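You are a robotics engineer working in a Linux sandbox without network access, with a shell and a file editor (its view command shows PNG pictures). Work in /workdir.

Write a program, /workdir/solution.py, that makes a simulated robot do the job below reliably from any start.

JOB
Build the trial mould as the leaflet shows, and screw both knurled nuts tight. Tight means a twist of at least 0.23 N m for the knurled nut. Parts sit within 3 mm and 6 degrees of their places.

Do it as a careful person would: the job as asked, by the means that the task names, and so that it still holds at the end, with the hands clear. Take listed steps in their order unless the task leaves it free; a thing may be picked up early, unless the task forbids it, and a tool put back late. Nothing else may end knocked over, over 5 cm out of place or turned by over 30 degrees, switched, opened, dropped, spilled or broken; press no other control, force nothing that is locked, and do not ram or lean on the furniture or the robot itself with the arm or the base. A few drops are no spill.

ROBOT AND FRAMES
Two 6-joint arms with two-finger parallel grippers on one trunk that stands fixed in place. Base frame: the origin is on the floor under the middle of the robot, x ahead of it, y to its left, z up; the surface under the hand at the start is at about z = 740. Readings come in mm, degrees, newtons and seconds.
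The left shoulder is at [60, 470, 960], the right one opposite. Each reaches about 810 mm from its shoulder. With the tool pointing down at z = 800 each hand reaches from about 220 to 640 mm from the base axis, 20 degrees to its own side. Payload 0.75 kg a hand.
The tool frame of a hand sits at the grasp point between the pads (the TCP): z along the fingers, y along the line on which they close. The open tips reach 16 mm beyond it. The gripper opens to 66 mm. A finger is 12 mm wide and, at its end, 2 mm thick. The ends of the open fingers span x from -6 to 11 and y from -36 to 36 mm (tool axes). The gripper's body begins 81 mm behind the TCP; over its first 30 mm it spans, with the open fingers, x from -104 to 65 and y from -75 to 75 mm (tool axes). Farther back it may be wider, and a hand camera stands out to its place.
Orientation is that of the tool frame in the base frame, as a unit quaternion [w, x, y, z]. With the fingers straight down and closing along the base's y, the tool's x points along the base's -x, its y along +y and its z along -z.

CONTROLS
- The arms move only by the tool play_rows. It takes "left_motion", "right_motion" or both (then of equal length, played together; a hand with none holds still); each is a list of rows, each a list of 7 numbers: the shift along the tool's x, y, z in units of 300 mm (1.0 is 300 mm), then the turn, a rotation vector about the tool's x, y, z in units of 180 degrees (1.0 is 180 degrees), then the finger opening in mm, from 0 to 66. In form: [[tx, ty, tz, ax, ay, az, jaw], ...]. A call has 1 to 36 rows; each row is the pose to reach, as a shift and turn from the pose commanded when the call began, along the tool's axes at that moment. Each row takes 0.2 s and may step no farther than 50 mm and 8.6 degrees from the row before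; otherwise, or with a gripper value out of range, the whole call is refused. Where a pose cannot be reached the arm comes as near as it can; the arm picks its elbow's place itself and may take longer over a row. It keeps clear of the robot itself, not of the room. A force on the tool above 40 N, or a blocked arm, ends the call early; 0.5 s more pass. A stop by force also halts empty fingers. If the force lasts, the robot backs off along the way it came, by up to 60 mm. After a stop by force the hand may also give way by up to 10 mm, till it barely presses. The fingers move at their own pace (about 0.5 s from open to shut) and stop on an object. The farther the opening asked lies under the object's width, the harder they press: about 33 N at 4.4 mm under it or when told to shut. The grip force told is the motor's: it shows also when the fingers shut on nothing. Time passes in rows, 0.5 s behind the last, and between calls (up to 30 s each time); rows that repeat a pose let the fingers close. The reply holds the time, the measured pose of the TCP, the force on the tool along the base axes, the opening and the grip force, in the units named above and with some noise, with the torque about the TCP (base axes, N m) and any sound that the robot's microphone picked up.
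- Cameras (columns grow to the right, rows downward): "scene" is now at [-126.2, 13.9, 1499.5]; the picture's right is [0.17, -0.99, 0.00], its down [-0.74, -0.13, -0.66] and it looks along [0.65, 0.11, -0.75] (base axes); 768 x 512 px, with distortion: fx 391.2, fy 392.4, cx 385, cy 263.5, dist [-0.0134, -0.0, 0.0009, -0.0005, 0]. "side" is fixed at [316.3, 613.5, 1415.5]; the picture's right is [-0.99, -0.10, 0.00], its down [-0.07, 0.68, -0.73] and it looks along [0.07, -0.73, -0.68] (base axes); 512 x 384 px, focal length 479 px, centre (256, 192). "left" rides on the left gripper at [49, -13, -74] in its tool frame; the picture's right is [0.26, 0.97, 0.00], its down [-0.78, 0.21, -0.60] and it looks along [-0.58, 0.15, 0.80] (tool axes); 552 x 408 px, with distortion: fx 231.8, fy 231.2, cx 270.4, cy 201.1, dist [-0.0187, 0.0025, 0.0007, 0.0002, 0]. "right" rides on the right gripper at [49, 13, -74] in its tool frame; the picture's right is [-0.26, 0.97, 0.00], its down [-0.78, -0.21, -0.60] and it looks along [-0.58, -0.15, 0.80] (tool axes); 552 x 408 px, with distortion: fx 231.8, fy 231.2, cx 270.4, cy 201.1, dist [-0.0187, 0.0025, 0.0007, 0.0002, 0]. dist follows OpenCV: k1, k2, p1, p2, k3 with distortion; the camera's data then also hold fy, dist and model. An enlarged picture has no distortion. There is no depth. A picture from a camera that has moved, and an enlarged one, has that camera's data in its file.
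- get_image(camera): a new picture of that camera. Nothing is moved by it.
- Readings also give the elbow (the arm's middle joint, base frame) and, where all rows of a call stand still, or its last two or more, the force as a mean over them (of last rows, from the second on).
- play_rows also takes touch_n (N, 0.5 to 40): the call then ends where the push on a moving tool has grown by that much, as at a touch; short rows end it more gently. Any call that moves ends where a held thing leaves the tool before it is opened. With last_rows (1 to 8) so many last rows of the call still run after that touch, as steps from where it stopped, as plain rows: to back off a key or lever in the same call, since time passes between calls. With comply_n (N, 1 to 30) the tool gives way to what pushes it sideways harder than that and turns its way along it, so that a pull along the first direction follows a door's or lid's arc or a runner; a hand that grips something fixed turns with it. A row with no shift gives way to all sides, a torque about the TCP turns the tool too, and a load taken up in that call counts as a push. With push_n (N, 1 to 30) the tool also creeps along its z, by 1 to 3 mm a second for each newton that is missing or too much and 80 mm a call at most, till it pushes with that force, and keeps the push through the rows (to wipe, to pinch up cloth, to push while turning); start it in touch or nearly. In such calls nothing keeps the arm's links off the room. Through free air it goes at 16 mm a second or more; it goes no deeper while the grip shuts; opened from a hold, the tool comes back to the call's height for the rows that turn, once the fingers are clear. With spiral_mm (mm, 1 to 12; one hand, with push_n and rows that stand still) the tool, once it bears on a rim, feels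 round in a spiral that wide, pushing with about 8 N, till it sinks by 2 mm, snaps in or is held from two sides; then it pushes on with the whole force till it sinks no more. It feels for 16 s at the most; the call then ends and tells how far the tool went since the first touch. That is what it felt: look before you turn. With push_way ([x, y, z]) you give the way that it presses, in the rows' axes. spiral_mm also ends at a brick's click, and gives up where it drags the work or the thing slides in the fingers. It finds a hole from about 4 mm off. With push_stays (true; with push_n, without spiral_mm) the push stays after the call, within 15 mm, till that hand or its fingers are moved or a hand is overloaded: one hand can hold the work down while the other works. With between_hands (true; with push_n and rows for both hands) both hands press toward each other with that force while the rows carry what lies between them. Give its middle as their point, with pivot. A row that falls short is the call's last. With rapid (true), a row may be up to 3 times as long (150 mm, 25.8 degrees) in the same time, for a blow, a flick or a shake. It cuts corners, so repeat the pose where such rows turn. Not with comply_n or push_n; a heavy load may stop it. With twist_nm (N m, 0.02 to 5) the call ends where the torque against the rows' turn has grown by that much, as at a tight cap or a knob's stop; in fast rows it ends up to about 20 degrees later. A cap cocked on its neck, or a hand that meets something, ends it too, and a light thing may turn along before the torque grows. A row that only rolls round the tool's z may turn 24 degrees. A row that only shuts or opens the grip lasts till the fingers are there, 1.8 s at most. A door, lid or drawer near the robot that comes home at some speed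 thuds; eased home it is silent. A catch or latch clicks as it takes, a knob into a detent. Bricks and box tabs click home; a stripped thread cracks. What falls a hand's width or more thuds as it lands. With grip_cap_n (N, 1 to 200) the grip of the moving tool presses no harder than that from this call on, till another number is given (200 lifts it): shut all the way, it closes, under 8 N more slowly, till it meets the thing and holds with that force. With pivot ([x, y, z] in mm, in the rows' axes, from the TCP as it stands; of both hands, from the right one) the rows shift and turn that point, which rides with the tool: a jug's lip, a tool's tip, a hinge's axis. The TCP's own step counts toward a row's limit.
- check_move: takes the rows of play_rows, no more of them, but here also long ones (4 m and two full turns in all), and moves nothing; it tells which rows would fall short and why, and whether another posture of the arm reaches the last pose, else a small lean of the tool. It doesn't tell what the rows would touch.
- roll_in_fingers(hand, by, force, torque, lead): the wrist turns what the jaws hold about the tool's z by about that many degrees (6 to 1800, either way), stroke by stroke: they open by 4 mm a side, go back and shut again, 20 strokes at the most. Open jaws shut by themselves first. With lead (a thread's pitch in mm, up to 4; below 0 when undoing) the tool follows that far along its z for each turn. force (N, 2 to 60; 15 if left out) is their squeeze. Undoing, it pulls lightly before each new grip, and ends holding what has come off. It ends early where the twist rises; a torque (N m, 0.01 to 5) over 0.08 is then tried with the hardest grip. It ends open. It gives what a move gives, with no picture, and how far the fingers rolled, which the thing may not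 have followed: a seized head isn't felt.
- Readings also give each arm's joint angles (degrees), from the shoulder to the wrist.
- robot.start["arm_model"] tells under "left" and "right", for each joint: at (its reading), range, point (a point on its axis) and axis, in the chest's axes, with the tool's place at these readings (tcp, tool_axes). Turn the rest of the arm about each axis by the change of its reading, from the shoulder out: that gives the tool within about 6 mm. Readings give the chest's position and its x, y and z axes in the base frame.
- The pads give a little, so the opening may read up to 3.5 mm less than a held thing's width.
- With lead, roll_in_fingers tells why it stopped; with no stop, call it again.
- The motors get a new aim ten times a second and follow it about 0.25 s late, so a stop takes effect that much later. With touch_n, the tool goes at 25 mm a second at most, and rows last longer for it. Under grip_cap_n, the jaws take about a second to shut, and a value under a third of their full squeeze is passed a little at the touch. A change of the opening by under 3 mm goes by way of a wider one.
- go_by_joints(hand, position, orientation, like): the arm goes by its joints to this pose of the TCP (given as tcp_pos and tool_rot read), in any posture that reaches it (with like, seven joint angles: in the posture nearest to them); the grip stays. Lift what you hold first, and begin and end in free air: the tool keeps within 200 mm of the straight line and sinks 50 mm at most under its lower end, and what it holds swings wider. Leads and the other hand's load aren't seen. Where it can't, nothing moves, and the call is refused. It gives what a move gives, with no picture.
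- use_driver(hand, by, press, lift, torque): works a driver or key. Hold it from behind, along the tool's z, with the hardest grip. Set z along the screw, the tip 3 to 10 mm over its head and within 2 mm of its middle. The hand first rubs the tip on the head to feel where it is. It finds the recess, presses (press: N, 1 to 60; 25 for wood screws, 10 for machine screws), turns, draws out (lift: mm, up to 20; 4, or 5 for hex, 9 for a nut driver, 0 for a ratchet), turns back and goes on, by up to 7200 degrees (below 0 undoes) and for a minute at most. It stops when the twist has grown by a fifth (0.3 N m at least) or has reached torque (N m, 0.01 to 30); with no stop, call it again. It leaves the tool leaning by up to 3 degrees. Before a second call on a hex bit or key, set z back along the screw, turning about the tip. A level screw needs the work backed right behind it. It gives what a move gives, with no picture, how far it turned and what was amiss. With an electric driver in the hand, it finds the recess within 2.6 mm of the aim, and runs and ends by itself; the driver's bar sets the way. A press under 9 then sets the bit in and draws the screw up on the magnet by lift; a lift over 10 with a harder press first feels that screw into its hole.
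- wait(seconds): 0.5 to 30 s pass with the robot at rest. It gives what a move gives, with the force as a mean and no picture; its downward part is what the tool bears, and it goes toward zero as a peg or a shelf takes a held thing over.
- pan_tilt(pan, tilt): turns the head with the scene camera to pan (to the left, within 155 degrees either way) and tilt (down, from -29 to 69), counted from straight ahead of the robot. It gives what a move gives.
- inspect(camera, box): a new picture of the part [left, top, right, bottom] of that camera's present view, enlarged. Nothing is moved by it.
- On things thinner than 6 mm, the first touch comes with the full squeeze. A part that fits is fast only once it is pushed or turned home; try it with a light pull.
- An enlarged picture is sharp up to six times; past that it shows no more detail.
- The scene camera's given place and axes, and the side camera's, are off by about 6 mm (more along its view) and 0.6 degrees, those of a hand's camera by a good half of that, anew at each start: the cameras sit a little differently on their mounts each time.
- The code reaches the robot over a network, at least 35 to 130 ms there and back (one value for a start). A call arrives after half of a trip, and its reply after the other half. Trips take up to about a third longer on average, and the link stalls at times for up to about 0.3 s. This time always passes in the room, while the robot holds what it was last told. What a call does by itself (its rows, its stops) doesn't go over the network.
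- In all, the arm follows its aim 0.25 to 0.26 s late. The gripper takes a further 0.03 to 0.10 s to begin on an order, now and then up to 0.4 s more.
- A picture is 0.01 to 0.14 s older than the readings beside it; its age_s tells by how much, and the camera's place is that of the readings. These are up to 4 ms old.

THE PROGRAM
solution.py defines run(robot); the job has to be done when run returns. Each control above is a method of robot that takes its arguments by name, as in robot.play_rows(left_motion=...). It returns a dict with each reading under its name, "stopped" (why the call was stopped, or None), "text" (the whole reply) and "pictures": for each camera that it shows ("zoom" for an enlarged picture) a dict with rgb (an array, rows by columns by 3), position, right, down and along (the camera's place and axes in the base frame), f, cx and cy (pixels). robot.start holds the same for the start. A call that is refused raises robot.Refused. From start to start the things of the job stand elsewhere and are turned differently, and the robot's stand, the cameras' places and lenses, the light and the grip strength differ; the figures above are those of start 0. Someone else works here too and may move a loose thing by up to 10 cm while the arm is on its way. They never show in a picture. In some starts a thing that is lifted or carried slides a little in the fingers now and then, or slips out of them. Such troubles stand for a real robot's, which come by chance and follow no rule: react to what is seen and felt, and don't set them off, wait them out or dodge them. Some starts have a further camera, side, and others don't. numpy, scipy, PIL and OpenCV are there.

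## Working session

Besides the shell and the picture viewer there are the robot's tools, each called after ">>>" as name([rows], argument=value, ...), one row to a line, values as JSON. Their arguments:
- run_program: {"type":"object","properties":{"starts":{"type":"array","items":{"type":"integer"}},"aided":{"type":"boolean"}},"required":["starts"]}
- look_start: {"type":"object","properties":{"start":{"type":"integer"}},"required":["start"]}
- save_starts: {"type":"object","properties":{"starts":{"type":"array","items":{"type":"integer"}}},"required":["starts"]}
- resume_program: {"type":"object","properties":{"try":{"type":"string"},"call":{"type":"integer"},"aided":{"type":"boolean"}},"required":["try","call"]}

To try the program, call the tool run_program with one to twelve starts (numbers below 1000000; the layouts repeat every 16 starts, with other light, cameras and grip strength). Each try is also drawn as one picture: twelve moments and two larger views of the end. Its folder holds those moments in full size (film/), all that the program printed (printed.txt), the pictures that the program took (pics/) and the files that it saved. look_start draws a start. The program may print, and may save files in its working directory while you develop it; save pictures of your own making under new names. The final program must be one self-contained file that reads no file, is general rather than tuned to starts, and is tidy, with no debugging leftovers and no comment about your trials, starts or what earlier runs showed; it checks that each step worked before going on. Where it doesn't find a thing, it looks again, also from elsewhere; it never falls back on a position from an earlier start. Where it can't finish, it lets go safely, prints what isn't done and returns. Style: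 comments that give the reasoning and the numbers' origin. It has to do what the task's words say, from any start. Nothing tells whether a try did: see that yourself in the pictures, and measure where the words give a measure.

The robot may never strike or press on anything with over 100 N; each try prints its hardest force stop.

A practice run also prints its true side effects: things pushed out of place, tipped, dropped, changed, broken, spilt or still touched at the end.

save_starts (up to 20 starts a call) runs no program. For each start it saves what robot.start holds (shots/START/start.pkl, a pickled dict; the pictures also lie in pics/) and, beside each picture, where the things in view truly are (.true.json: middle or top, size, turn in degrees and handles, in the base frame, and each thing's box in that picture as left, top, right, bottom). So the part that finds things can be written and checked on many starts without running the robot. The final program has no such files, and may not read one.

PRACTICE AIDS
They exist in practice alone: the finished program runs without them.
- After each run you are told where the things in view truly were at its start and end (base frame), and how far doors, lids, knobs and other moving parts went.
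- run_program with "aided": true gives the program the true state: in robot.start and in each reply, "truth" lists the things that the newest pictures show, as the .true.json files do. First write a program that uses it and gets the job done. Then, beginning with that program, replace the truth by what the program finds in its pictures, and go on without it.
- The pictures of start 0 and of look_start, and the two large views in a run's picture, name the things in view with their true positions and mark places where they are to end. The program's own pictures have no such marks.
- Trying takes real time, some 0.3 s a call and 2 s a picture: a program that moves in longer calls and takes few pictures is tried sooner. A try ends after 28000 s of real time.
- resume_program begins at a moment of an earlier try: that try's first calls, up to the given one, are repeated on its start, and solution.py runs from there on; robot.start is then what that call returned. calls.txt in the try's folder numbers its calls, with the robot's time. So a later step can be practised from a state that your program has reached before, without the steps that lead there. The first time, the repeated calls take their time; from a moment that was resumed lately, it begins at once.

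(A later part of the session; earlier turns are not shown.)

```bash
cd /workdir; cat src/42_hand.py src/50_arm.py src/55_bench.py
```

```text
# The gripper in its tool frame, measured in the cameras' pictures; a finger's y
# counts from its pad. The pads' middle lies 2.5 mm off the TCP along x.
TIP, PAD_X = 16.5, 2.5
WEDGE = np.vstack([rectangle(-17, 15.3, 4, 20.9, -24.8), rectangle(-2.7, 7.9, 0, 0.2, TIP)])
FINGER = [np.vstack([rectangle(-17, 15.3, 1, 21, -24.8), rectangle(-3.5, 8.5, 0, 2, TIP)]),
          np.vstack([rectangle(-25, 22, 2, 27, -45), rectangle(-17, 17, 1, 22, -24.8)]),
          box(-25, 22, 2, 27, -81, -45)]
OUTLINES = {s: Shape([WEDGE * (1, s, 1)]) for s in BOTH}
FINGERS = {s: Shape([block * (1, s, 1) for block in FINGER]) for s in BOTH}
PALM = Shape([box(-23, 23, -75, 75, -111, -81),          # the fingers' rail
              box(23, 66, -28, 28, -100, -70),           # the camera
              box(-104, -23, -32, 32, -145, -97),        # the housing opposite
              box(-40, 35, -38, 38, -HAND - 30, -111)])


def gripper(tool, opening, margin=1.5):
    """The two fingers and, last, the palm."""
    return [Body(FINGERS[s], tool @ upright(0, s * opening / 2, 0), margin)
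            for s in BOTH] + [Body(PALM, tool, margin)]


def skin(blocks, step):
    """Points about step mm apart on the faces of these blocks."""
    points = []
    for c in blocks:
        u, v, w = np.meshgrid(*[np.linspace(0, 1, int(norm(c[k] - c[0]) / step) + 2)
                                for k in (1, 3, 4)])
        outer = (u % 1 == 0) | (v % 1 == 0) | (w % 1 == 0)
        u, v, w = u[outer], v[outer], w[outer]
        ring = np.c_[(1 - u) * (1 - v), u * (1 - v), u * v, (1 - u) * v]
        points.append(np.c_[ring * (1 - w[:, None]), ring * w[:, None]] @ c)
    return np.vstack(points)


# The palm is taken as 4 mm larger, so that it keeps off the table too.
FINGER_SKIN = skin(FINGER, 5)
PALM_SKIN = skin([c + 4 * np.sign(c - c.mean(0)) for c in PALM.solids], 8)


def gripper_skin(opening):
    finger = FINGER_SKIN + (0, opening / 2, 0)
    return np.vstack([finger, finger * (1, -1, 1), PALM_SKIN])


def tool_at(point, yaw, tilt):
    """The tool's pose that has its pads, 4 mm behind the tips, straight over a
    point and the tips' lowest corner level with it. The fingers close along
    the y axis turned by yaw, and are tilted about that line."""
    R = turn(2, yaw) @ turn(1, tilt) @ DOWN
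    pad = R @ (PAD_X, 0, TIP - 4)
    lowest = min((R @ (PAD_X + s * 6, 0, TIP))[2] for s in BOTH)
    return frame(R, point - np.r_[pad[:2], lowest])


class Calibration:
    """Where a tool truly is, given where it is read.

    The difference is taken as a Gaussian process: an offset of each joint, part
    fixed, part changing slowly with posture and part growing with the load, and
    a rigid offset between the robot's frame and that of the head's pictures.
    Every look of the hand's camera at known parts adds a sample.
    """

    FIXED = np.array([1.2, 1.0, 1.0, 2.5, 4.0, 2.0])        # degrees per joint
    CHANGING = np.array([0.12, 0.3, 0.24, 0.2, 0.4, 0.16])
    OVER = np.array([60.0, 45, 45, 60, 45, 180])            # degrees of posture
    PER_NEWTON = np.array([0.01, 0.06, 0.06, 0.04, 0.06, 0.01])
    RIGID = np.r_[6, 6, 1, np.radians([0.35, 0.35, 0.3])]
    IN_TOOL = np.r_[0.6, 0.6, 0.6, np.radians([0.15, 0.15, 0.15])]
    SCATTER = np.diag(np.r_[0.3, 0.3, 0.3, np.radians([0.12, 0.12, 0.12])] ** 2)
    KEPT = 40                                               # samples

    def __init__(self, shoulder):
        self.shoulder = shoulder
        self.load = 0.0
        self.samples, self.offsets, self.noises = [], [], []
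        self.weights, self.residual = np.zeros((0, 0)), np.zeros(6)
        # The joints' offsets turn the tool by degrees, but shift it by no more
        # than some 6 mm in the middle of the bench.
        J = jacobian(shoulder, inverse(shoulder, frame(DOWN, (500, shoulder[1] / 8, 850))))[:3]
        self.fixed = np.linalg.cholesky(np.linalg.inv(np.diag(self.FIXED ** -2) + J.T @ J / 36))

    def describe(self, read):
        """The posture, and the offset's basis: its steady and changing parts."""
        q = inverse(self.shoulder, read)
        J = jacobian(self.shoulder, q)
        rigid = np.eye(6)
        rigid[:3, 3:] = np.cross(np.eye(3), read[:3, 3] - (480, 0, TABLE)).T
        return q, np.hstack([J @ self.fixed, J * self.PER_NEWTON * self.load, rigid * self.RIGID,
                             np.kron(np.eye(2), read[:3, :3]) * self.IN_TOOL]), J * self.CHANGING

    def kernel(self, a, b):
        near = np.exp(-0.5 * (((a[0] - b[0]) / self.OVER) ** 2).sum())
        return a[1] @ b[1].T + near * a[2] @ b[2].T

    def add(self, read, true, covariance):
        for kept, new in ((self.samples, self.describe(read)), (self.offsets, gap(read, true)),
                          (self.noises, covariance + self.SCATTER)):
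            kept[:] = kept[1 - self.KEPT:] + [new]
        K = np.block([[self.kernel(a, b) for b in self.samples] for a in self.samples])
        self.weights = np.linalg.inv(K + block_diag(*self.noises))
        # The moves that follow a look count on exactly what it saw.
        self.residual = gap(read, true) - self.offset(read)[0]

    def offset(self, read):
        """The expected offset at this reading, and its covariance."""
        here = self.describe(read)
        k = np.hstack([np.zeros((6, 0))] + [self.kernel(here, s) for s in self.samples])
        gain = k @ self.weights
        return gain @ np.ravel(self.offsets), self.kernel(here, here) - gain @ k.T + self.SCATTER

    def true(self, read):
        return nudged(read, self.offset(read)[0] + self.residual, read[:3, 3])

    def reading(self, true):
        """The reading at which the tool is truly at this pose."""
        read = true
        for _ in range(3):
            read = nudged(true, -self.offset(read)[0] - self.residual, true[:3, 3])
        return read


# --------------------------------------------------------------------------
# Moving an arm
# --------------------------------------------------------------------------

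class Trouble(Exception):
    """A step didn't work out; the text says what was seen."""


class Arm:
    """Brings a tool to true poses, and knows what it holds.

    A soft joint rests at its command plus a sag, and lags by a band of friction
    against the way it last moved. Every command is corrected by both, and the
    sag, which changes with posture and load, is learnt from each miss.
    """

    # Degrees per joint, measured at a reach of 500 mm.
    SAG = np.array([0, 1.25, 0.6, 0, 0, 0])
    BAND = np.array([0.3, 0.8, 0.4, 0.1, 0.1, 0.38])
    STILL = np.array([0.03, 0.04, 0.06, 0.06, 0.08, 0.2])   # 0.3 mm: no move at all
    STIFFNESS = np.array([2.0, 3.0, 3.0, 1.0, 1.0, 1.0])    # N m per degree
    # Swing and roll come from one side to a fine pose, so that friction acts alike.
    ASIDE = np.array([0.3, 0, 0, 0, 0, 0.5])
    STRETCH = 575           # the robot stops short at about 594

    def __init__(self, robot, hand):
        self.robot, self.hand = robot, hand
        self.shoulder = (np.array(robot.start["arm_model"][hand]["point"][1])
                         + robot.start["chest position"])
        self.side = np.sign(self.shoulder[1])
        self.calibration = Calibration(self.shoulder)
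        self.sag, self.free_sag, self.jaw = self.SAG.copy(), None, 66.0
        self.held = self.grip = None    # the part, and its pose in the tool's frame
        self.take(robot.start)
        self.mount = inv(self.read) @ told_pose(robot.start["pictures"][hand])
        self.mount_fitted = False
        # Out of the way of the other arm, and of the head's view of the bench.
        self.parking = frame(DOWN, (260, self.side * 520, 1060))
        self.lose_step()

    def take(self, reply):
        w, x, y, z = reply[self.hand + "_tool_rot"]
        self.read = frame(Rotation.from_quat([x, y, z, w]).as_matrix(),
                          reply[self.hand + "_tcp_pos"])
        self.q = inverse(self.shoulder, self.read)
        self.width = reply[self.hand + "_gripper_width"]
        self.squeezes = reply[self.hand + "_gripper_force"] > 8
        self.reply = reply

    @property
    def tool(self):
        return self.calibration.true(self.read)

    def joints(self, T):
        return inverse(self.shoulder, self.calibration.reading(T))

    def distance(self, P):
        """How far points are from the shoulder, seen from above."""
        return norm(np.asarray(P)[..., :2] - self.shoulder[:2])

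    def reaches(self, T):
        if stretch(self.shoulder, T) > self.STRETCH:
            return False
        # The tool rolls by 175 degrees either way and the wrist bends by 126.
        q = inverse(self.shoulder, T)
        return abs(q[5]) < 155 and 20 < q[4] < 118 and abs(q[3]) < 80

    def skin(self):
        """Points on the gripper and on what it holds, in the tool's frame."""
        if not self.held:
            return gripper_skin(self.jaw)
        shape = self.held.shape
        around = skin([box(*np.c_[shape.low, shape.high].ravel())], 8)
        return np.vstack([gripper_skin(self.width), apply(self.grip, around)])

    def lose_step(self):
        """Rows count from the commanded pose, which is unknown at the start and
        after a stop; it can only be guessed."""
        self.command, self.in_step = forward(self.shoulder, self.q - self.sag), False

    def resync(self):
        """A move by joints to where the arm is, in free air, sets it anew."""
        x, y, z, w = Rotation.from_matrix(self.command[:3, :3]).as_quat()
        try:
            self.take(self.robot.go_by_joints(
                hand=self.hand, position=self.command[:3, 3].tolist(), orientation=[w, x, y, z],
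                like=list(self.reply[self.hand + "_joint angles"])))
            self.in_step = True
        except self.robot.Refused:
            pass

    def send(self, poses, **options):
        """Plays commanded poses as rows."""
        rows, last = [], self.command
        for T in poses:
            step = gap(last, T)
            # A row may step 50 mm and 8.6 degrees.
            n = int(max(norm(step[:3]) / 48, np.degrees(norm(step[3:])) / 8.3)) + 1
            rows += [nudged(last, step * k / n, last[:3, 3]) for k in range(1, n + 1)]
            last = T
        for first in range(0, len(rows), 36):
            batch = [inv(self.command) @ T for T in rows[first:first + 36]]
            motion = [np.r_[T[:3, 3] / 300, rotvec(T[:3, :3]) / np.pi, self.jaw].tolist()
                      for T in batch]
            try:
                self.take(self.robot.play_rows(**{self.hand + "_motion": motion}, **options))
            except self.robot.Refused as refusal:
                raise Trouble(f"a move of the {self.hand} arm was refused: {refusal}")
            self.command = rows[first + len(batch) - 1]
            if self.reply["stopped"] or "out of reach" in self.reply["text"]:
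                self.lose_step()
                raise Trouble(f"the {self.hand} arm {self.reply['stopped'] or 'fell short'}")

    def follow(self, path, learn=0.3):
        """Leads the readings along a path of joint angles; this share of the
        miss at its end is put down to the sag."""
        way, at, commands = np.zeros(6), self.q, []
        for q in path:
            moves = np.abs(q - at) > self.STILL
            way, at = np.where(moves, np.sign(q - at), way), np.where(moves, q, at)
            commands.append(forward(self.shoulder, q - self.sag + way * self.BAND))
        self.send(commands)
        if self.in_step:
            self.sag += learn * np.clip(self.q - path[-1], -3, 3)

    def line(self, start, end, step):
        """Joint angles along a straight line between true poses."""
        start, end = self.calibration.reading(start), self.calibration.reading(end)
        d = gap(start, end)
        n = int(max(norm(d[:3]) / step, np.degrees(norm(d[3:])) / min(8, step))) + 1
        return [inverse(self.shoulder, nudged(start, d * k / n, start[:3, 3]))
                for k in range(1, n + 1)]

    def move(self, T, step=10, learn=0.3):
        self.follow(self.line(self.tool, T, step), learn)

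    def settle(self, T, within):
        """Comes down onto a pose from just above, anew until the tool is within
        so many mm of it sideways; every move scatters by some 0.5 mm."""
        if not self.in_step:
            self.move(raised(T, 25))
            self.resync()
        for attempt in range(6):
            top = self.joints(raised(T, 9))
            down = self.line(raised(T, 9), T, 2.4)
            self.follow([top + self.ASIDE] * 2 + down, 0.5)
            miss = gap(T, self.tool)
            if (np.hypot(norm(miss[:2]), 25 * miss[5]) < within * (1 + 0.15 * attempt)
                    and abs(miss[2]) < 2):
                return

    def descend(self, T, step, learn=0.3):
        """Straight down to the height of a pose, without stirring the other joints."""
        tool = self.tool
        self.follow(self.line(tool, raised(tool, T[2, 3] - tool[2, 3]), step), learn)

    def stir(self, radius, depth):
        """One round of a spiral, aimed so far below where the tool is now."""
        tool, turns = self.tool, np.linspace(0, 1.25, 11)[1:]
        offsets = np.c_[np.cos(2 * np.pi * turns), np.sin(2 * np.pi * turns)]
        offsets *= radius * np.minimum(1, 4 * turns)[:, None]
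        self.follow([self.joints(shifted(tool, (x, y, -depth))) for x, y in offsets], learn=0)

    def peck(self, T, lift, depth):
        """Lifts the tool, brings it over the pose T and aims so far below that."""
        top = self.joints(raised(T, lift))
        self.follow([self.joints(raised(self.tool, lift)), top + self.ASIDE, top + self.ASIDE]
                    + self.line(raised(T, lift), raised(T, -depth), 2.4), learn=0)

    def relax(self):
        """Stops pressing on whatever the tool touches."""
        self.follow([self.q], learn=0)

    def take_load(self, newtons):
        """Expects the sag of so much weight in the fingers from now on."""
        if not self.calibration.load:
            self.free_sag = self.sag.copy()
        torques = -jacobian(self.shoulder, self.q)[2] * newtons * np.degrees(1) / 1000
        self.sag = self.free_sag + torques / self.STIFFNESS
        self.calibration.load = newtons

    def set_jaw(self, opening):
        self.jaw = float(np.clip(opening, 0, 66))
        self.send([self.command])

    def shut_on(self, name, width):
        """Far enough under the width for the full squeeze, and to tell an empty
        grip. The pads give by up to 3.5 mm."""
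        self.set_jaw(width - 12)
        if not -4.5 < self.width - width < 2:
            raise Trouble(f"the fingers shut to {self.width:.0f} mm on the {name}")

    def roll(self, degrees, **options):
        """Turns the last joint alone, clockwise from above if the tool points
        down. Returns whether it got there, rather than being stopped by twist."""
        n = int(abs(degrees) / 8) + 1
        try:
            self.send([self.command @ upright(0, 0, 0, degrees * k / n)
                       for k in range(1, n + 1)], **options)
        except Trouble:
            if "torque grew" not in str(self.reply["stopped"]):
                raise
        return not self.reply["stopped"]

    @property
    def twist(self):
        """The torque (N m) against a clockwise roll, with the joint's own friction."""
        return -self.read[:3, 2] @ self.reply[self.hand + "_wrist_torque"]


# --------------------------------------------------------------------------
# A map of the bench, a cell to the millimetre
# --------------------------------------------------------------------------

MAP_CORNER, MAP_SIZE = np.array([100, -700]), np.array([800, 1400])


def cells(P):
    """The map's rows and columns under points."""
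    index = np.clip(np.rint(np.asarray(P)[..., :2] - MAP_CORNER), 0, MAP_SIZE - 1).astype(int)
    return index[..., 0], index[..., 1]


def paint(image, corners, value=1):
    """Fills what lies under the hull of these corners."""
    outline = cv2.convexHull(np.column_stack(cells(corners)[::-1]).astype(np.int32))
    return cv2.fillConvexPoly(image, outline, value)


def footprint(bodies, grow=0):
    mask = np.zeros(MAP_SIZE, np.uint8)
    for body in bodies:
        paint(mask, apply(body.pose, body.shape.corners))
    return grown(mask, grow)


def grown(mask, mm):
    return room_in(mask == 0) <= mm


def room_in(mask):
    """For each cell, how far the nearest one outside the mask is."""
    return cv2.distanceTransform(mask.astype(np.uint8), cv2.DIST_L2, 5)


class Relief:
    """The heights of all that stands on the table. Nothing overhangs in it, so
    a pose that is clear can be reached from straight above."""

    CLEARANCES = (8, 5, 3, 1.5)

    def __init__(self, foreign, bodies):
        heights = np.zeros(MAP_SIZE, np.uint8)
        solids = [apply(b.pose, corners) for b in bodies for corners in b.shape.solids]
        for corners in sorted(solids, key=lambda c: c[:, 2].max()):
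            paint(heights, corners, int(np.clip(corners[:, 2].max() - TABLE + 0.5, 1, 255)))
        self.grown = {0: np.maximum(heights, foreign)}

    def depth(self, points, mm):
        """By how much the points would have to rise to clear all by mm."""
        if mm not in self.grown:
            self.grown[mm] = cv2.dilate(self.grown[0], disc(mm + 0.5))
        heights = self.grown[mm][cells(points)].astype(float)
        return (TABLE + heights + mm * (heights > 0) - points[..., 2]).max()

    def clearance(self, points):
        return next((mm for mm in self.CLEARANCES if self.depth(points, mm) <= 0), 0)


class Bench:
    """The parts, the free table, and the heights of what doesn't belong to the job."""

    def __init__(self):
        self.parts = []
        self.mould = []                 # the base and what has been fitted to it
        self.stuck = []                 # loose parts that plans have to go round, for now
        self.finished = None            # the room that the mould will take in the end
        self.work_area = np.zeros(MAP_SIZE, bool)
        self.free = self.foreign = None

    def of_kind(self, kind):
        return [part for part in self.parts if part.kind == kind]

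    @property
    def loose(self):
        return [part for part in self.parts if part not in self.mould and part.kind != "block"]

    @property
    def fixed(self):
        return [part for part in self.parts if part not in self.loose]

    @property
    def lacking(self):
        """The kind of each part whose place isn't known."""
        return [kind for kind in KINDS for _ in range(KINDS[kind].count - len(self.of_kind(kind)))]

    @property
    def step(self):
        """The leaflet's next step, or None."""
        return STEPS[len(self.mould) - 1] if len(self.mould) <= len(STEPS) else None

    @property
    def step_lacks(self):
        """Whether the base, or the part for the next step, has yet to be found."""
        kinds = [part.kind for part in self.loose]
        return not self.mould or self.step is not None and self.step.kind not in kinds

    def seat(self, step):
        holder = self.of_kind(step.on)[0]
        yaw = yaw_of(holder.pose if KINDS[step.on].period else self.mould[0].pose)
        return upright(*apply(holder.pose, step.seat), yaw)

    def move(self, part, pose, doubt):
        """Notes a new pose of a part; the base takes the whole mould along."""
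        change = pose @ inv(part.pose)
        for member in self.mould if part in self.mould else [part]:
            member.pose = change @ member.pose
        part.doubt = doubt

    def vacant(self, point):
        """Whether no other thing, such as a hose's brass end, was seen there."""
        return self.foreign is None or not self.foreign[cells(point)]

    def relief(self, without=()):
        return Relief(self.foreign, [part for part in self.parts if part not in without])

    def chart(self, view):
        """Works out the free table from an overview whose parts are known."""
        x, y = np.indices(MAP_SIZE) + MAP_CORNER[:, None, None]
        uv = view.project(np.dstack([x, y, np.full(x.shape, TABLE)])).astype(np.float32)

        def on_map(mask):
            return cv2.remap(mask.astype(np.uint8), uv, None, cv2.INTER_NEAREST)

        # The edges of a part's shadow, and its reflection, reach 10 pixels out.
        table = on_map(view.bare | silhouette(view, self.parts, 10))
        # What is broad and has table in front of it stands up, like the leaflet;
        # what is broad and hasn't lies beyond the table's edge.
        broad = cv2.morphologyEx(1 - table, cv2.MORPH_OPEN, disc(22))
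        tall = broad * (np.cumsum(table, 0) > 60)
        # The pillars hide strips of the leaflet, and cut off the table between them.
        for operation, width in ((cv2.MORPH_OPEN, 15), (cv2.MORPH_CLOSE, 61), (cv2.MORPH_OPEN, 85)):
            tall = cv2.morphologyEx(tall, operation, np.ones((1, width), np.uint8))
        table |= on_map(view.plain & silhouette(view, self.of_kind("base"), 45))
        # Specks and the edges of shadows are thinner than the hoses, which lie flat.
        other = cv2.morphologyEx(1 - table, cv2.MORPH_OPEN, disc(3))
        # Parts stand on the table, so it surely lies between them.
        self.work_area |= grown(paint(np.zeros(MAP_SIZE, np.uint8), np.vstack(
            [apply(part.pose, part.shape.corners) for part in self.parts])), 30)
        self.free = self.work_area & (other == 0) & (tall == 0)
        # The leaflet, behind the middle of the parts, leans back by 30 degrees;
        # the boxes beside it are 90 mm high and have another leaflet behind them.
        depth = np.cumsum(tall, 0, int)
        _, labels = cv2.connectedComponents((tall * (depth < 60)).astype(np.uint8))
        behind = labels[:, int(np.nonzero(self.work_area)[1].mean())].max()
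        leaflet = (labels == behind).any(0) & (behind > 0)
        height = np.where(leaflet, 15 + 1.75 * depth, np.maximum(91, 1.75 * (depth - 60)))
        if leaflet.any():
            # Its top is nearer to the camera, but it is no wider than its foot.
            foot = tall.argmax(0)
            height[:, leaflet & (foot > np.median(foot[leaflet]) + 25)] = 0
        self.foreign = np.where(tall, np.minimum(height, 255), 20 * (other > broad)).astype(np.uint8)
```

```bash
cd /workdir; cat src/60_plan.py src/65_eyes.py
```

```text
# --------------------------------------------------------------------------
# Planning grips, places on the table, and the base's way into reach
# --------------------------------------------------------------------------

# How a part may be held: the line of closing as a turn from its y axis (None
# for any), its width there, and the fingertips' height over its underside. The
# first of each kind keeps the fingers clear of the mould when the part is home.
Grip = collections.namedtuple("Grip", "across width height")
GRIPS = {
    "ejector": [Grip(0, 50, 3), Grip(90, 47, 45)],
    "spring": [Grip(None, 14.2, 10)],
    "riser": [Grip(0, 56, 19), Grip(90, 26, 19)],
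    "core": [Grip(0, 56, 3)],
    "insert": [Grip(0, 30, 13), Grip(90, 26, 10)],
    "cavity": [Grip(0, 56, 3)],
    "bush": [Grip(None, 24, 17.5)],
    "sprue": [Grip(None, 24, 18.5)],
    "ring": [Grip(None, 50, 2)],
    "nut": [Grip(None, 27.6, 8)],
}
PLAY = 10                   # mm that the fingers open wider than the part
TILTS = (0, 12, -12, 24, -24, 35, -35, 44, -44)     # beyond these the palm meets the table
UPRIGHT_REACH = 548         # from the shoulder, with the tool upright over the pillars

# A way to do something, with the loose parts that have to go first. Costs are
# counted so that setting a small part aside is 2.
Hold = collections.namedtuple("Hold", "tool grip in_way cost")
Shift = collections.namedtuple("Shift", "arm hold pose in_way cost")
Tow = collections.namedtuple("Tow", "arm hitch poses in_way cost")


def bother(parts):
    """The cost of setting parts aside; there is little room for large ones."""
    return sum(max(2, part.shape.radius / 14) for part in parts)


def marks(parts, mm):
    """A map with one bit for each part, set within mm of it."""
    return sum((footprint([part], mm).astype(np.int32) << k for k, part in enumerate(parts)),
               np.zeros(MAP_SIZE, np.int32))


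def marked(parts, bits):
    return [part for k, part in enumerate(parts) if bits >> k & 1]


def strain(arm, T):
    """The cost of a nearly straight arm, a tilted tool and a rolled wrist."""
    return (max(0, stretch(arm.shoulder, T) - 545) / 25 + ((180 - lean_of(T)) / 30) ** 1.5
            + (inverse(arm.shoulder, T)[5] / 200) ** 2)


class Planner:
    """Finds ways to grip and move one part. Pinned parts have to stay, and
    the bodies given as mould stand in for the mould as it is now. In a cramped
    spot, all tilts are tried, higher grips too, and the palm may come closer."""

    def __init__(self, bench, part, pinned=(), mould=None, cramped=False):
        self.bench, self.part, self.cramped = bench, part, cramped
        self.movable = [p for p in bench.loose if p not in (part, *pinned, *bench.stuck)]
        self.staying = [p for p in bench.parts if p is not part and p not in self.movable]
        if mould is not None:
            self.staying = [p for p in self.staying if p not in bench.mould] + mould
        self.relief = Relief(bench.foreign, self.staying)

    def hindrance(self, arm, T, points):
        """What it costs to have the gripper at T, and the loose parts in its way.
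        From 5 mm of clearance on, the arm's scatter matters little."""
        if not (arm.reaches(T) and arm.reaches(raised(T, 40))):
            return np.inf, []
        points = apply(T, points)
        cost = {8: 0, 5: 0.3, 3: 1.2, 1.5: 3, 0: np.inf}[self.relief.clearance(points)]
        if self.cramped and (depth := self.relief.depth(points, 1.5)) <= 4:
            cost = min(cost, 4 + max(depth, 0))
        low = points[points[:, 2] < TABLE + 70]
        gaps = {p: p.distance(low) for p in self.movable if norm(p.middle - T[:3, 3]) < 250}
        cost += sum(max(0, 8 - mm) / 6 for mm in gaps.values())
        return cost + strain(arm, T), [p for p, mm in gaps.items() if mm < 3.5]

    def hold(self, arm, grips, tilt=0, pose=None):
        """The best way for an arm to grip the part at this tilt, or None."""
        best, pose = Hold(None, None, [], np.inf), self.part.pose if pose is None else pose
        for grip in grips:
            points, tips = gripper_skin(grip.width + PLAY), apply(pose, (0, 0, grip.height))
            if lean_of(pose) > 30:
                # Tilted pads reach 6 mm below their middle, which is to lie on the part.
                tips = apply(pose, (0, 0, min(grip.height + 4, self.part.shape.high[2] - 5)))
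                tips[2] = max(tips[2] - 6, TABLE + 2.5)
            turns = range(0, 360, 10) if grip.across is None else (grip.across, grip.across + 180)
            for x, y, z in (pose[:3, :3] @ turn(2, across)[:, 1] for across in turns):
                if abs(z) > 0.1:
                    continue
                T = tool_at(tips, np.degrees(np.arctan2(-x, y)), tilt)
                cost, in_way = self.hindrance(arm, T, points)
                # Each quarter turn that is left to make counts like two moves.
                cost += (bother(in_way) + 0.4 * grips.index(grip)
                         + lean_of(self.rest_for(pose, T)) / 22)
                if cost < best.cost:
                    best = Hold(T, grip, in_way, cost)
        return best if best.grip else None

    def rest_for(self, pose, T):
        """The attitude nearest to upright in which the part can be set down after
        a grip at T. Tilting the tool from one limit to the other is a quarter turn."""
        back = -pose[:3, :3].T @ T[:3, 2]
        steep = np.cos(np.radians(91 - max(TILTS)))
        if back[2] > steep:
            return np.eye(4)
        side = rot(np.pi / 2 * unit(np.cross(back, (0, 0, 1)))) if norm(back[:2]) > steep else None
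        return resting(self.part.shape, pose[:3, :3] if side is None else side)

    def places(self, keep_out, wish):
        """Places on the table as rows of cost, x, y, yaw and the marks of the
        parts in the way. Room around counts, and so does the wish for x and y."""
        shape, period = self.part.shape, KINDS[self.part.kind].period
        allowed = self.bench.free & ~footprint(self.staying) & ~keep_out
        least, room = room_in(allowed), room_in(allowed & ~footprint(self.movable))
        others = marks(self.movable, 9)
        xy = np.argwhere(least[::10, ::10] > shape.high[:2].min() + 6) * 10 + MAP_CORNER
        under = shape.points[::24] * (1, 1, 0)
        found = []
        for yaw in np.arange(0, max(period, 1), 15):
            at = cells(xy[:, None] + (np.vstack([under, under / 3]) @ turn(2, yaw).T)[:, :2])
            met = np.bitwise_or.reduce(others[at], 1)
            cost = ((28 - np.minimum(room[at].min(1), 28)) / 10 + wish(xy)
                    + norm(xy - self.part.place[:2]) / 400
                    + sum(bother([p]) * (met >> k & 1) for k, p in enumerate(self.movable)))
            found.append(np.c_[cost, xy, np.full(len(xy), yaw), met][least[at].min(1) > 6])
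        return np.vstack(found)

    def shift(self, arms, keep_out, far_cost):
        """The best way to set the part down elsewhere, or None. It keeps its tilt
        to the fingers, so the hold has to suit both places. The first arm is to
        take it up later; a place beyond that one's reach costs far_cost."""
        def beyond(xy):
            first, second = (arm.distance(xy) > UPRIGHT_REACH + 10 for arm in arms)
            return first * (far_cost + 2 * second)

        @functools.lru_cache(None)
        def next_grip(x, y, yaw):
            near = [arm for arm in arms if arm.distance((x, y)) <= UPRIGHT_REACH + 10]
            if not near:
                return 0
            hold = later.hold(near[0], GRIPS[self.part.kind][:1], 0, upright(x, y, TABLE, yaw))
            return min(hold.cost, 20) / 2 if hold and hold.cost < 2.5 + bother(hold.in_way) else 15

        def next_turn(pose):
            holds = (later.hold(arm, GRIPS[self.part.kind], s * max(TILTS), pose)
                     for arm in arms for s in BOTH)
            return min([15] + [hold.cost for hold in holds if hold])

        later = Planner(self.bench, self.part, mould=[self.bench.finished])
        best = Shift(None, None, None, [], np.inf)
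        period = KINDS[self.part.kind].period
        turns = np.arange(0, 360, period or 30)
        places = self.places(keep_out, beyond)
        costs, x, y, yaw, met = np.repeat(places, len(turns), 0).T
        yaw = yaw + np.tile(turns, len(places))
        tilts, grips = TILTS, GRIPS[self.part.kind]
        if self.cramped:
            tilts = range(min(TILTS), max(TILTS) + 1, 2)
            grips = grips + [grip._replace(height=grip.height + 3.5) for grip in grips]
        for tilt, arm in itertools.product(tilts, arms):
            hold = self.hold(arm, grips, tilt)
            if hold is None:
                continue
            rest = self.rest_for(self.part.pose, hold.tool)
            tool = rest @ inv(self.part.pose) @ hold.tool
            points = gripper_skin(hold.grip.width + PLAY)
            wrist = apply(tool, (0, 0, -HAND))
            reach = np.hypot(arm.distance(riding(np.c_[x, y, np.radians(yaw)], [wrist])[:, 0]),
                             TABLE + wrist[2] - arm.shoulder[2])
            bound = costs + hold.cost + np.maximum(0, reach - 545) / 25
            for i in [i for i in np.argsort(bound) if reach[i] < arm.STRETCH][:200]:
                if bound[i] + (abs(tilt) / 30) ** 1.5 > best.cost - 0.1:
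                    break
                pose = upright(x[i], y[i], TABLE, yaw[i])
                cost, near = self.hindrance(arm, pose @ tool, points)
                in_way = hold.in_way + marked(self.movable, int(met[i]))
                near = [p for p in near if p not in in_way]
                cost += costs[i] + hold.cost + bother(near)
                if cost < best.cost and lean_of(rest) > 30:
                    cost += next_turn(pose @ rest)
                elif cost < best.cost:
                    cost += next_grip(x[i], y[i], yaw[i] % period if period else 0)
                if cost < best.cost:
                    best = Shift(arm, hold, pose @ rest, in_way + near, cost)
        return best if best.arm else None

    def tow(self, arm, points, reach):
        """The cheapest way, of two straight stretches, to pull a plate by the near
        one of its pillars, holes or pockets till these points of it are in reach."""
        part, step, steps, margin = self.part, 8, np.arange(40), 12
        hitch = min((s * (EJECTOR_PIN if part.kind == "core" else PILLAR) for s in BOTH),
                    key=lambda x: arm.distance(apply(part.pose, (x, 0, 0))))
        first, length, second = np.array(list(itertools.product(
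            range(-90, 91, 15), range(0, 20, 3), range(-135, 136, 15)))).T[..., None]
        heading = np.radians(yaw_of(part.pose) + 180 * (hitch < 0)
                             + np.where(steps < length, first, second))
        states = trailer(part, hitch, step * np.dstack([np.cos(heading), np.sin(heading)]))
        there = arm.distance(riding(states, points)).max(-1) <= reach
        last = there.argmax(1)
        # Pushed rather than pulled, a plate would swing round unforeseeably.
        pushed = np.cos(heading - states[..., 2]) * np.sign(hitch) < -0.1
        pushed &= steps <= last[:, None]
        # Where the plate stands now there is room, however close its neighbours are.
        elsewhere = ~footprint([part], 5)
        staying = [p for p in self.staying if not {p, part} <= set(self.bench.mould)]
        barred = grown(~self.bench.free | footprint(staying), margin) & elsewhere
        others = marks(self.movable, margin + 3) * elsewhere
        outline = part.shape.points[part.shape.points[:, 2] == 0][::20]
        best = Tow(None, hitch, [], [], np.inf)
        for i in np.flatnonzero(there.any(1) & ~pushed.any(1)):
            way = states[i, :last[i] + 1]
            at = cells(riding(way, outline))
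            in_way = marked(self.movable, np.bitwise_or.reduce(others[at], None))
            cost = (bother(in_way) + len(way) * step / 50
                    + abs(np.degrees(way[-1, 2]) - yaw_of(part.pose)) / 30)
            if cost < best.cost and not barred[at].any():
                best = Tow(arm, hitch, [upright(x, y, TABLE, np.degrees(yaw)) for x, y, yaw in way],
                           in_way, cost)
        return best if best.arm else None


def trailer(part, hitch, moves):
    """Where a plate goes when its point at x = hitch is moved by these steps
    (ways x steps x 2): its x, y and yaw in radians after each. Friction spread
    evenly under it resists a turn as if it acted at 0.53 of the half diagonal."""
    c = 0.53 * norm(part.shape.high[:2])
    at = apply(part.pose, (hitch, 0, 0))[:2] + np.cumsum(moves, 1)
    yaw, yaws = np.full(len(moves), np.radians(yaw_of(part.pose))), []
    for dx, dy in moves.transpose(1, 2, 0):
        yaw = yaw + hitch * (np.cos(yaw) * dy - np.sin(yaw) * dx) / (hitch ** 2 + c ** 2)
        yaws.append(yaw)
    yaws = np.array(yaws).T
    return np.dstack([at - hitch * np.dstack([np.cos(yaws), np.sin(yaws)]), yaws])


def riding(states, points):
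    """Points (x, y) of a plate at each of its states (x, y, yaw)."""
    c, s = np.cos(states[..., 2:]), np.sin(states[..., 2:])
    x, y = np.asarray(points, float)[:, :2].T
    return np.stack([states[..., :1] + c * x - s * y, states[..., 1:2] + s * x + c * y], -1)


# --------------------------------------------------------------------------
# Looking
# --------------------------------------------------------------------------

class Eyes:
    """Keeps the map of the bench and the arms' calibrations up to date."""

    FOUND, SURE = 0.4, 0.6  # true parts have merits of 0.45 to 0.9, other things up to 0.55
    GONE = 0.2              # bare table agrees with a part's edges by some 0.1
    SEEN = 0.35             # and the hands' cameras show over half of their edges
    SEATED = 0.43           # an empty seat has many edges, which agree by up to 0.37

    def __init__(self, robot):
        self.robot, self.bench = robot, Bench()
        self.arms = [Arm(robot, hand) for hand in ("left", "right")]
        self.head = None    # the head's camera, once it looks at the bench
        self.mirages = []   # parts that a hand's camera didn't find at their places

    def enlarged(self, points):
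        """The head's picture of the region around these points."""
        uv = self.head.project(points)
        middle, size = (uv.min(0) + uv.max(0)) / 2, np.ptp(uv, axis=0)
        half = max(size[0] / 3, size[1] / 2) * np.array([1.5, 1])
        box = [int(v) for v in np.r_[middle - half, middle + half]]
        return self.robot.inspect(camera="scene", box=box)["pictures"]["zoom"]

    def overview(self):
        """Two enlargements cover all that the arms reach on the bench."""
        halves = [self.enlarged([(x, s * y, z) for x, z in ((230, 740), (720, 790), (660, 860))
                                 for y in (-45, 470)]) for s in BOTH]
        return Overview(joined(*halves), self.head.pose)

    def forget(self, part):
        self.bench.parts.remove(part)
        self.mirages.append(part)

    def find_lacking(self, view, least, hiding=()):
        """Adds the lacking parts that an overview shows with at least this merit.
        Till the bench is charted, nothing has been touched or can have fallen."""
        bench, later = self.bench, self.bench.foreign is not None
        for kind in bench.lacking:
            known, rests = bench.parts + list(hiding), rests_of(kind) if later else [np.eye(4)]
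            merit, part = view.find(kind, known, rests, bench.vacant)
            if merit and any(m.kind == kind and norm(m.middle - part.middle) < 4
                             for m in self.mirages):
                merit, part = view.find(kind, known + [part], rests, bench.vacant)
            if merit > least:
                part.doubt, part.strayed = 2.0, later and kind in FALLS
                bench.parts.append(part)
        bench.mould = bench.mould or bench.of_kind("base")

    def first_survey(self):
        self.robot.pan_tilt(pan=0, tilt=50)
        picture = self.robot.get_image(camera="scene")["pictures"]["scene"]
        self.head = Lens(picture, told_pose(picture))
        view, parts = self.overview(), self.bench.parts
        self.find_lacking(view, self.FOUND)
        # The parts' sizes and heights show how the camera really stands.
        camera = Free([view], view.eye, np.array([6, 6, 8, 0.5, 0.5, 0.5]))
        for _ in range(2):
            fine_fit([(view, p) for p in parts], [camera] + [p.sliding(15) for p in parts], parts, 1)
        for part in parts:
            part.doubt = 1.0
        self.head.pose = view.pose
        self.bench.chart(view)

    def check_parts(self, view):
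        """Forgets the parts that an overview shows to be gone."""
        bench = self.bench
        for part in bench.mould[:1] + [p for p in bench.parts if p not in bench.mould]:
            group = bench.mould if part in bench.mould else [part]
            slide = part.sliding(max(part.doubt, 1.5))
            slide.members = group
            coarse_fit([Trace(view, p, bench.parts) for p in group], slide, 1, 1500)
            fine_fit([(view, p) for p in group], [slide], bench.parts, 1)
            part.doubt = 1.0
            share, count = agreement([view], group, bench.parts)
            # What the mould hides is left to the hands' cameras.
            if share < self.SEEN and count > 0.5 * len(Trace(view, part, [])) and group == [part]:
                bench.parts.remove(part)
        bench.mould = [part for part in bench.mould if part in bench.parts]

    def height_on_pins(self, view, others):
        """How high over its seat the next part is seen, and how well."""
        step, best = self.bench.step, (0.0, None)
        for height in np.arange(0, step.entry + 4, 4):
            part = Part(step.kind, raised(self.bench.seat(step), height))
            free = Free([part], part.middle, np.array([0.7, 0.7, 2.5, 1, 1, 1]))
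            fine_fit([(view, part)], [free], others, 1.5)
            share, count = agreement([view], [part], others)
            # A few edges could be anything's.
            best = max(best, (share * count / (count + 10), part), key=lambda b: b[0])
        return best

    def lies_otherwise(self, part, view, others):
        """Tries a part's other attitudes on a close view, and takes a clearly
        better one. An edge speaks for an attitude if it agrees by over SEEN."""
        others = [body for body in others if body is not part]

        def evidence(rival):
            share, count = agreement([view], [rival], others)
            return (share - self.SEEN) * count

        rivals = [rival for rest in rests_of(part.kind)
                  for rival in best_near(view, part.kind, part.middle, rest, others)]
        best = max(rivals, key=evidence, default=part)
        if (best.pose[:3, 2] @ part.pose[:3, 2] > 0.99
                or evidence(best) < max(10, 1.1 * evidence(part))):
            return False
        part.pose = best.pose
        return True

    def fit_mount(self, arm, picture):
        """How a hand's camera really sits on it, from the fingers' edges."""
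        view = View(picture, arm.mount)
        fingers = [Body(OUTLINES[s], upright(0, s * arm.width / 2, 0)) for s in BOTH]
        camera = Free([view], view.eye, np.array([3.5, 3.5, 3.5, 0.3, 0.3, 0.3]))
        coarse_fit([Trace(view, finger, []) for finger in fingers], camera, 1, 1000)
        fine_fit([(view, finger) for finger in fingers], [camera], [])
        arm.mount, arm.mount_fitted = view.pose, True

    def fit_held(self, arm, view, tool, fingers):
        """Where the held part sits in the fingers. They centre it and square it
        to their pads, but it can slide and turn between them."""
        part, best = arm.held, -1
        # A slide is the exception, so it has to show better by 0.06.
        for slide, handicap in ((1.5, 0), (5, 0.06)):
            part.pose = tool @ arm.grip
            free = Free([part], apply(tool, (PAD_X, 0, TIP - 4)),
                        np.array([slide, 0.3, slide, 0.5, 1.7 * slide, 0.5]), tool[:3, :3])
            coarse_fit([Trace(view, part, fingers)], free, 1, 1000)
            fine_fit([(view, part)], [free], fingers, 0.8)
            share = agreement([view], [part], fingers)[0] - handicap
            if share > best:
                best, pose = share, part.pose
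        part.pose, arm.grip = pose, inv(tool) @ pose

    def look(self, arm):
        """Finds the hand's true pose, and the parts', from a picture of its
        camera. Returns how well each part in view agrees with the picture."""
        picture = self.robot.get_image(camera=arm.hand)["pictures"][arm.hand]
        if not arm.mount_fitted:
            self.fit_mount(arm, picture)
        offset, spread = arm.calibration.offset(arm.read)
        tool = nudged(arm.read, offset, arm.read[:3, 3])
        view = View(picture, tool @ arm.mount)
        riding = gripper(tool, arm.width)[:2]
        if arm.held:
            self.fit_held(arm, view, tool, riding)
            riding.append(arm.held)
        parts = [p for p in self.bench.parts if p is not arm.held]
        everything, mould = parts + riding, self.bench.mould
        traces = {p: t for p in parts for t in [Trace(view, p, everything)] if len(t) >= 12}

        hand = Free([view] + riding, tool[:3, 3], spread)
        groups = [[p] for p in traces if p not in mould] + [mould] * any(p in traces for p in mould)
        coarse_fit([traces[p] for group in groups if group[0].doubt < 2.5
                    for p in group if p in traces], hand, 1, 1500)
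        slides, shown = [], {}
        for group in groups:
            slide = group[0].sliding()
            slide.members = group
            if group[0].doubt >= 1.5:
                coarse_fit([traces[p] for p in group if p in traces], slide, 1, 1000)
            slides.append(slide)
        # Fitted parts have a little play on their pins.
        plays = [p.sliding() for p in mould[1:] if p in traces]
        left = fine_fit([(view, p) for p in traces], [hand] + slides + plays, everything)
        for k, slide in enumerate(slides + plays, 1):
            part = slide.members[0]
            share = np.sqrt(np.diag(left)[6 * k:6 * k + 2].max())
            part.doubt = max(0.4, part.doubt * share)
        for part in traces:
            shown[part] = agreement([view], [part], everything)
        arm.calibration.add(arm.read, view.pose @ inv(arm.mount),
                            hand.basis @ left[:6, :6] @ hand.basis.T)
        arm.picture, arm.view, arm.in_view = picture, view, everything
        return shown
```

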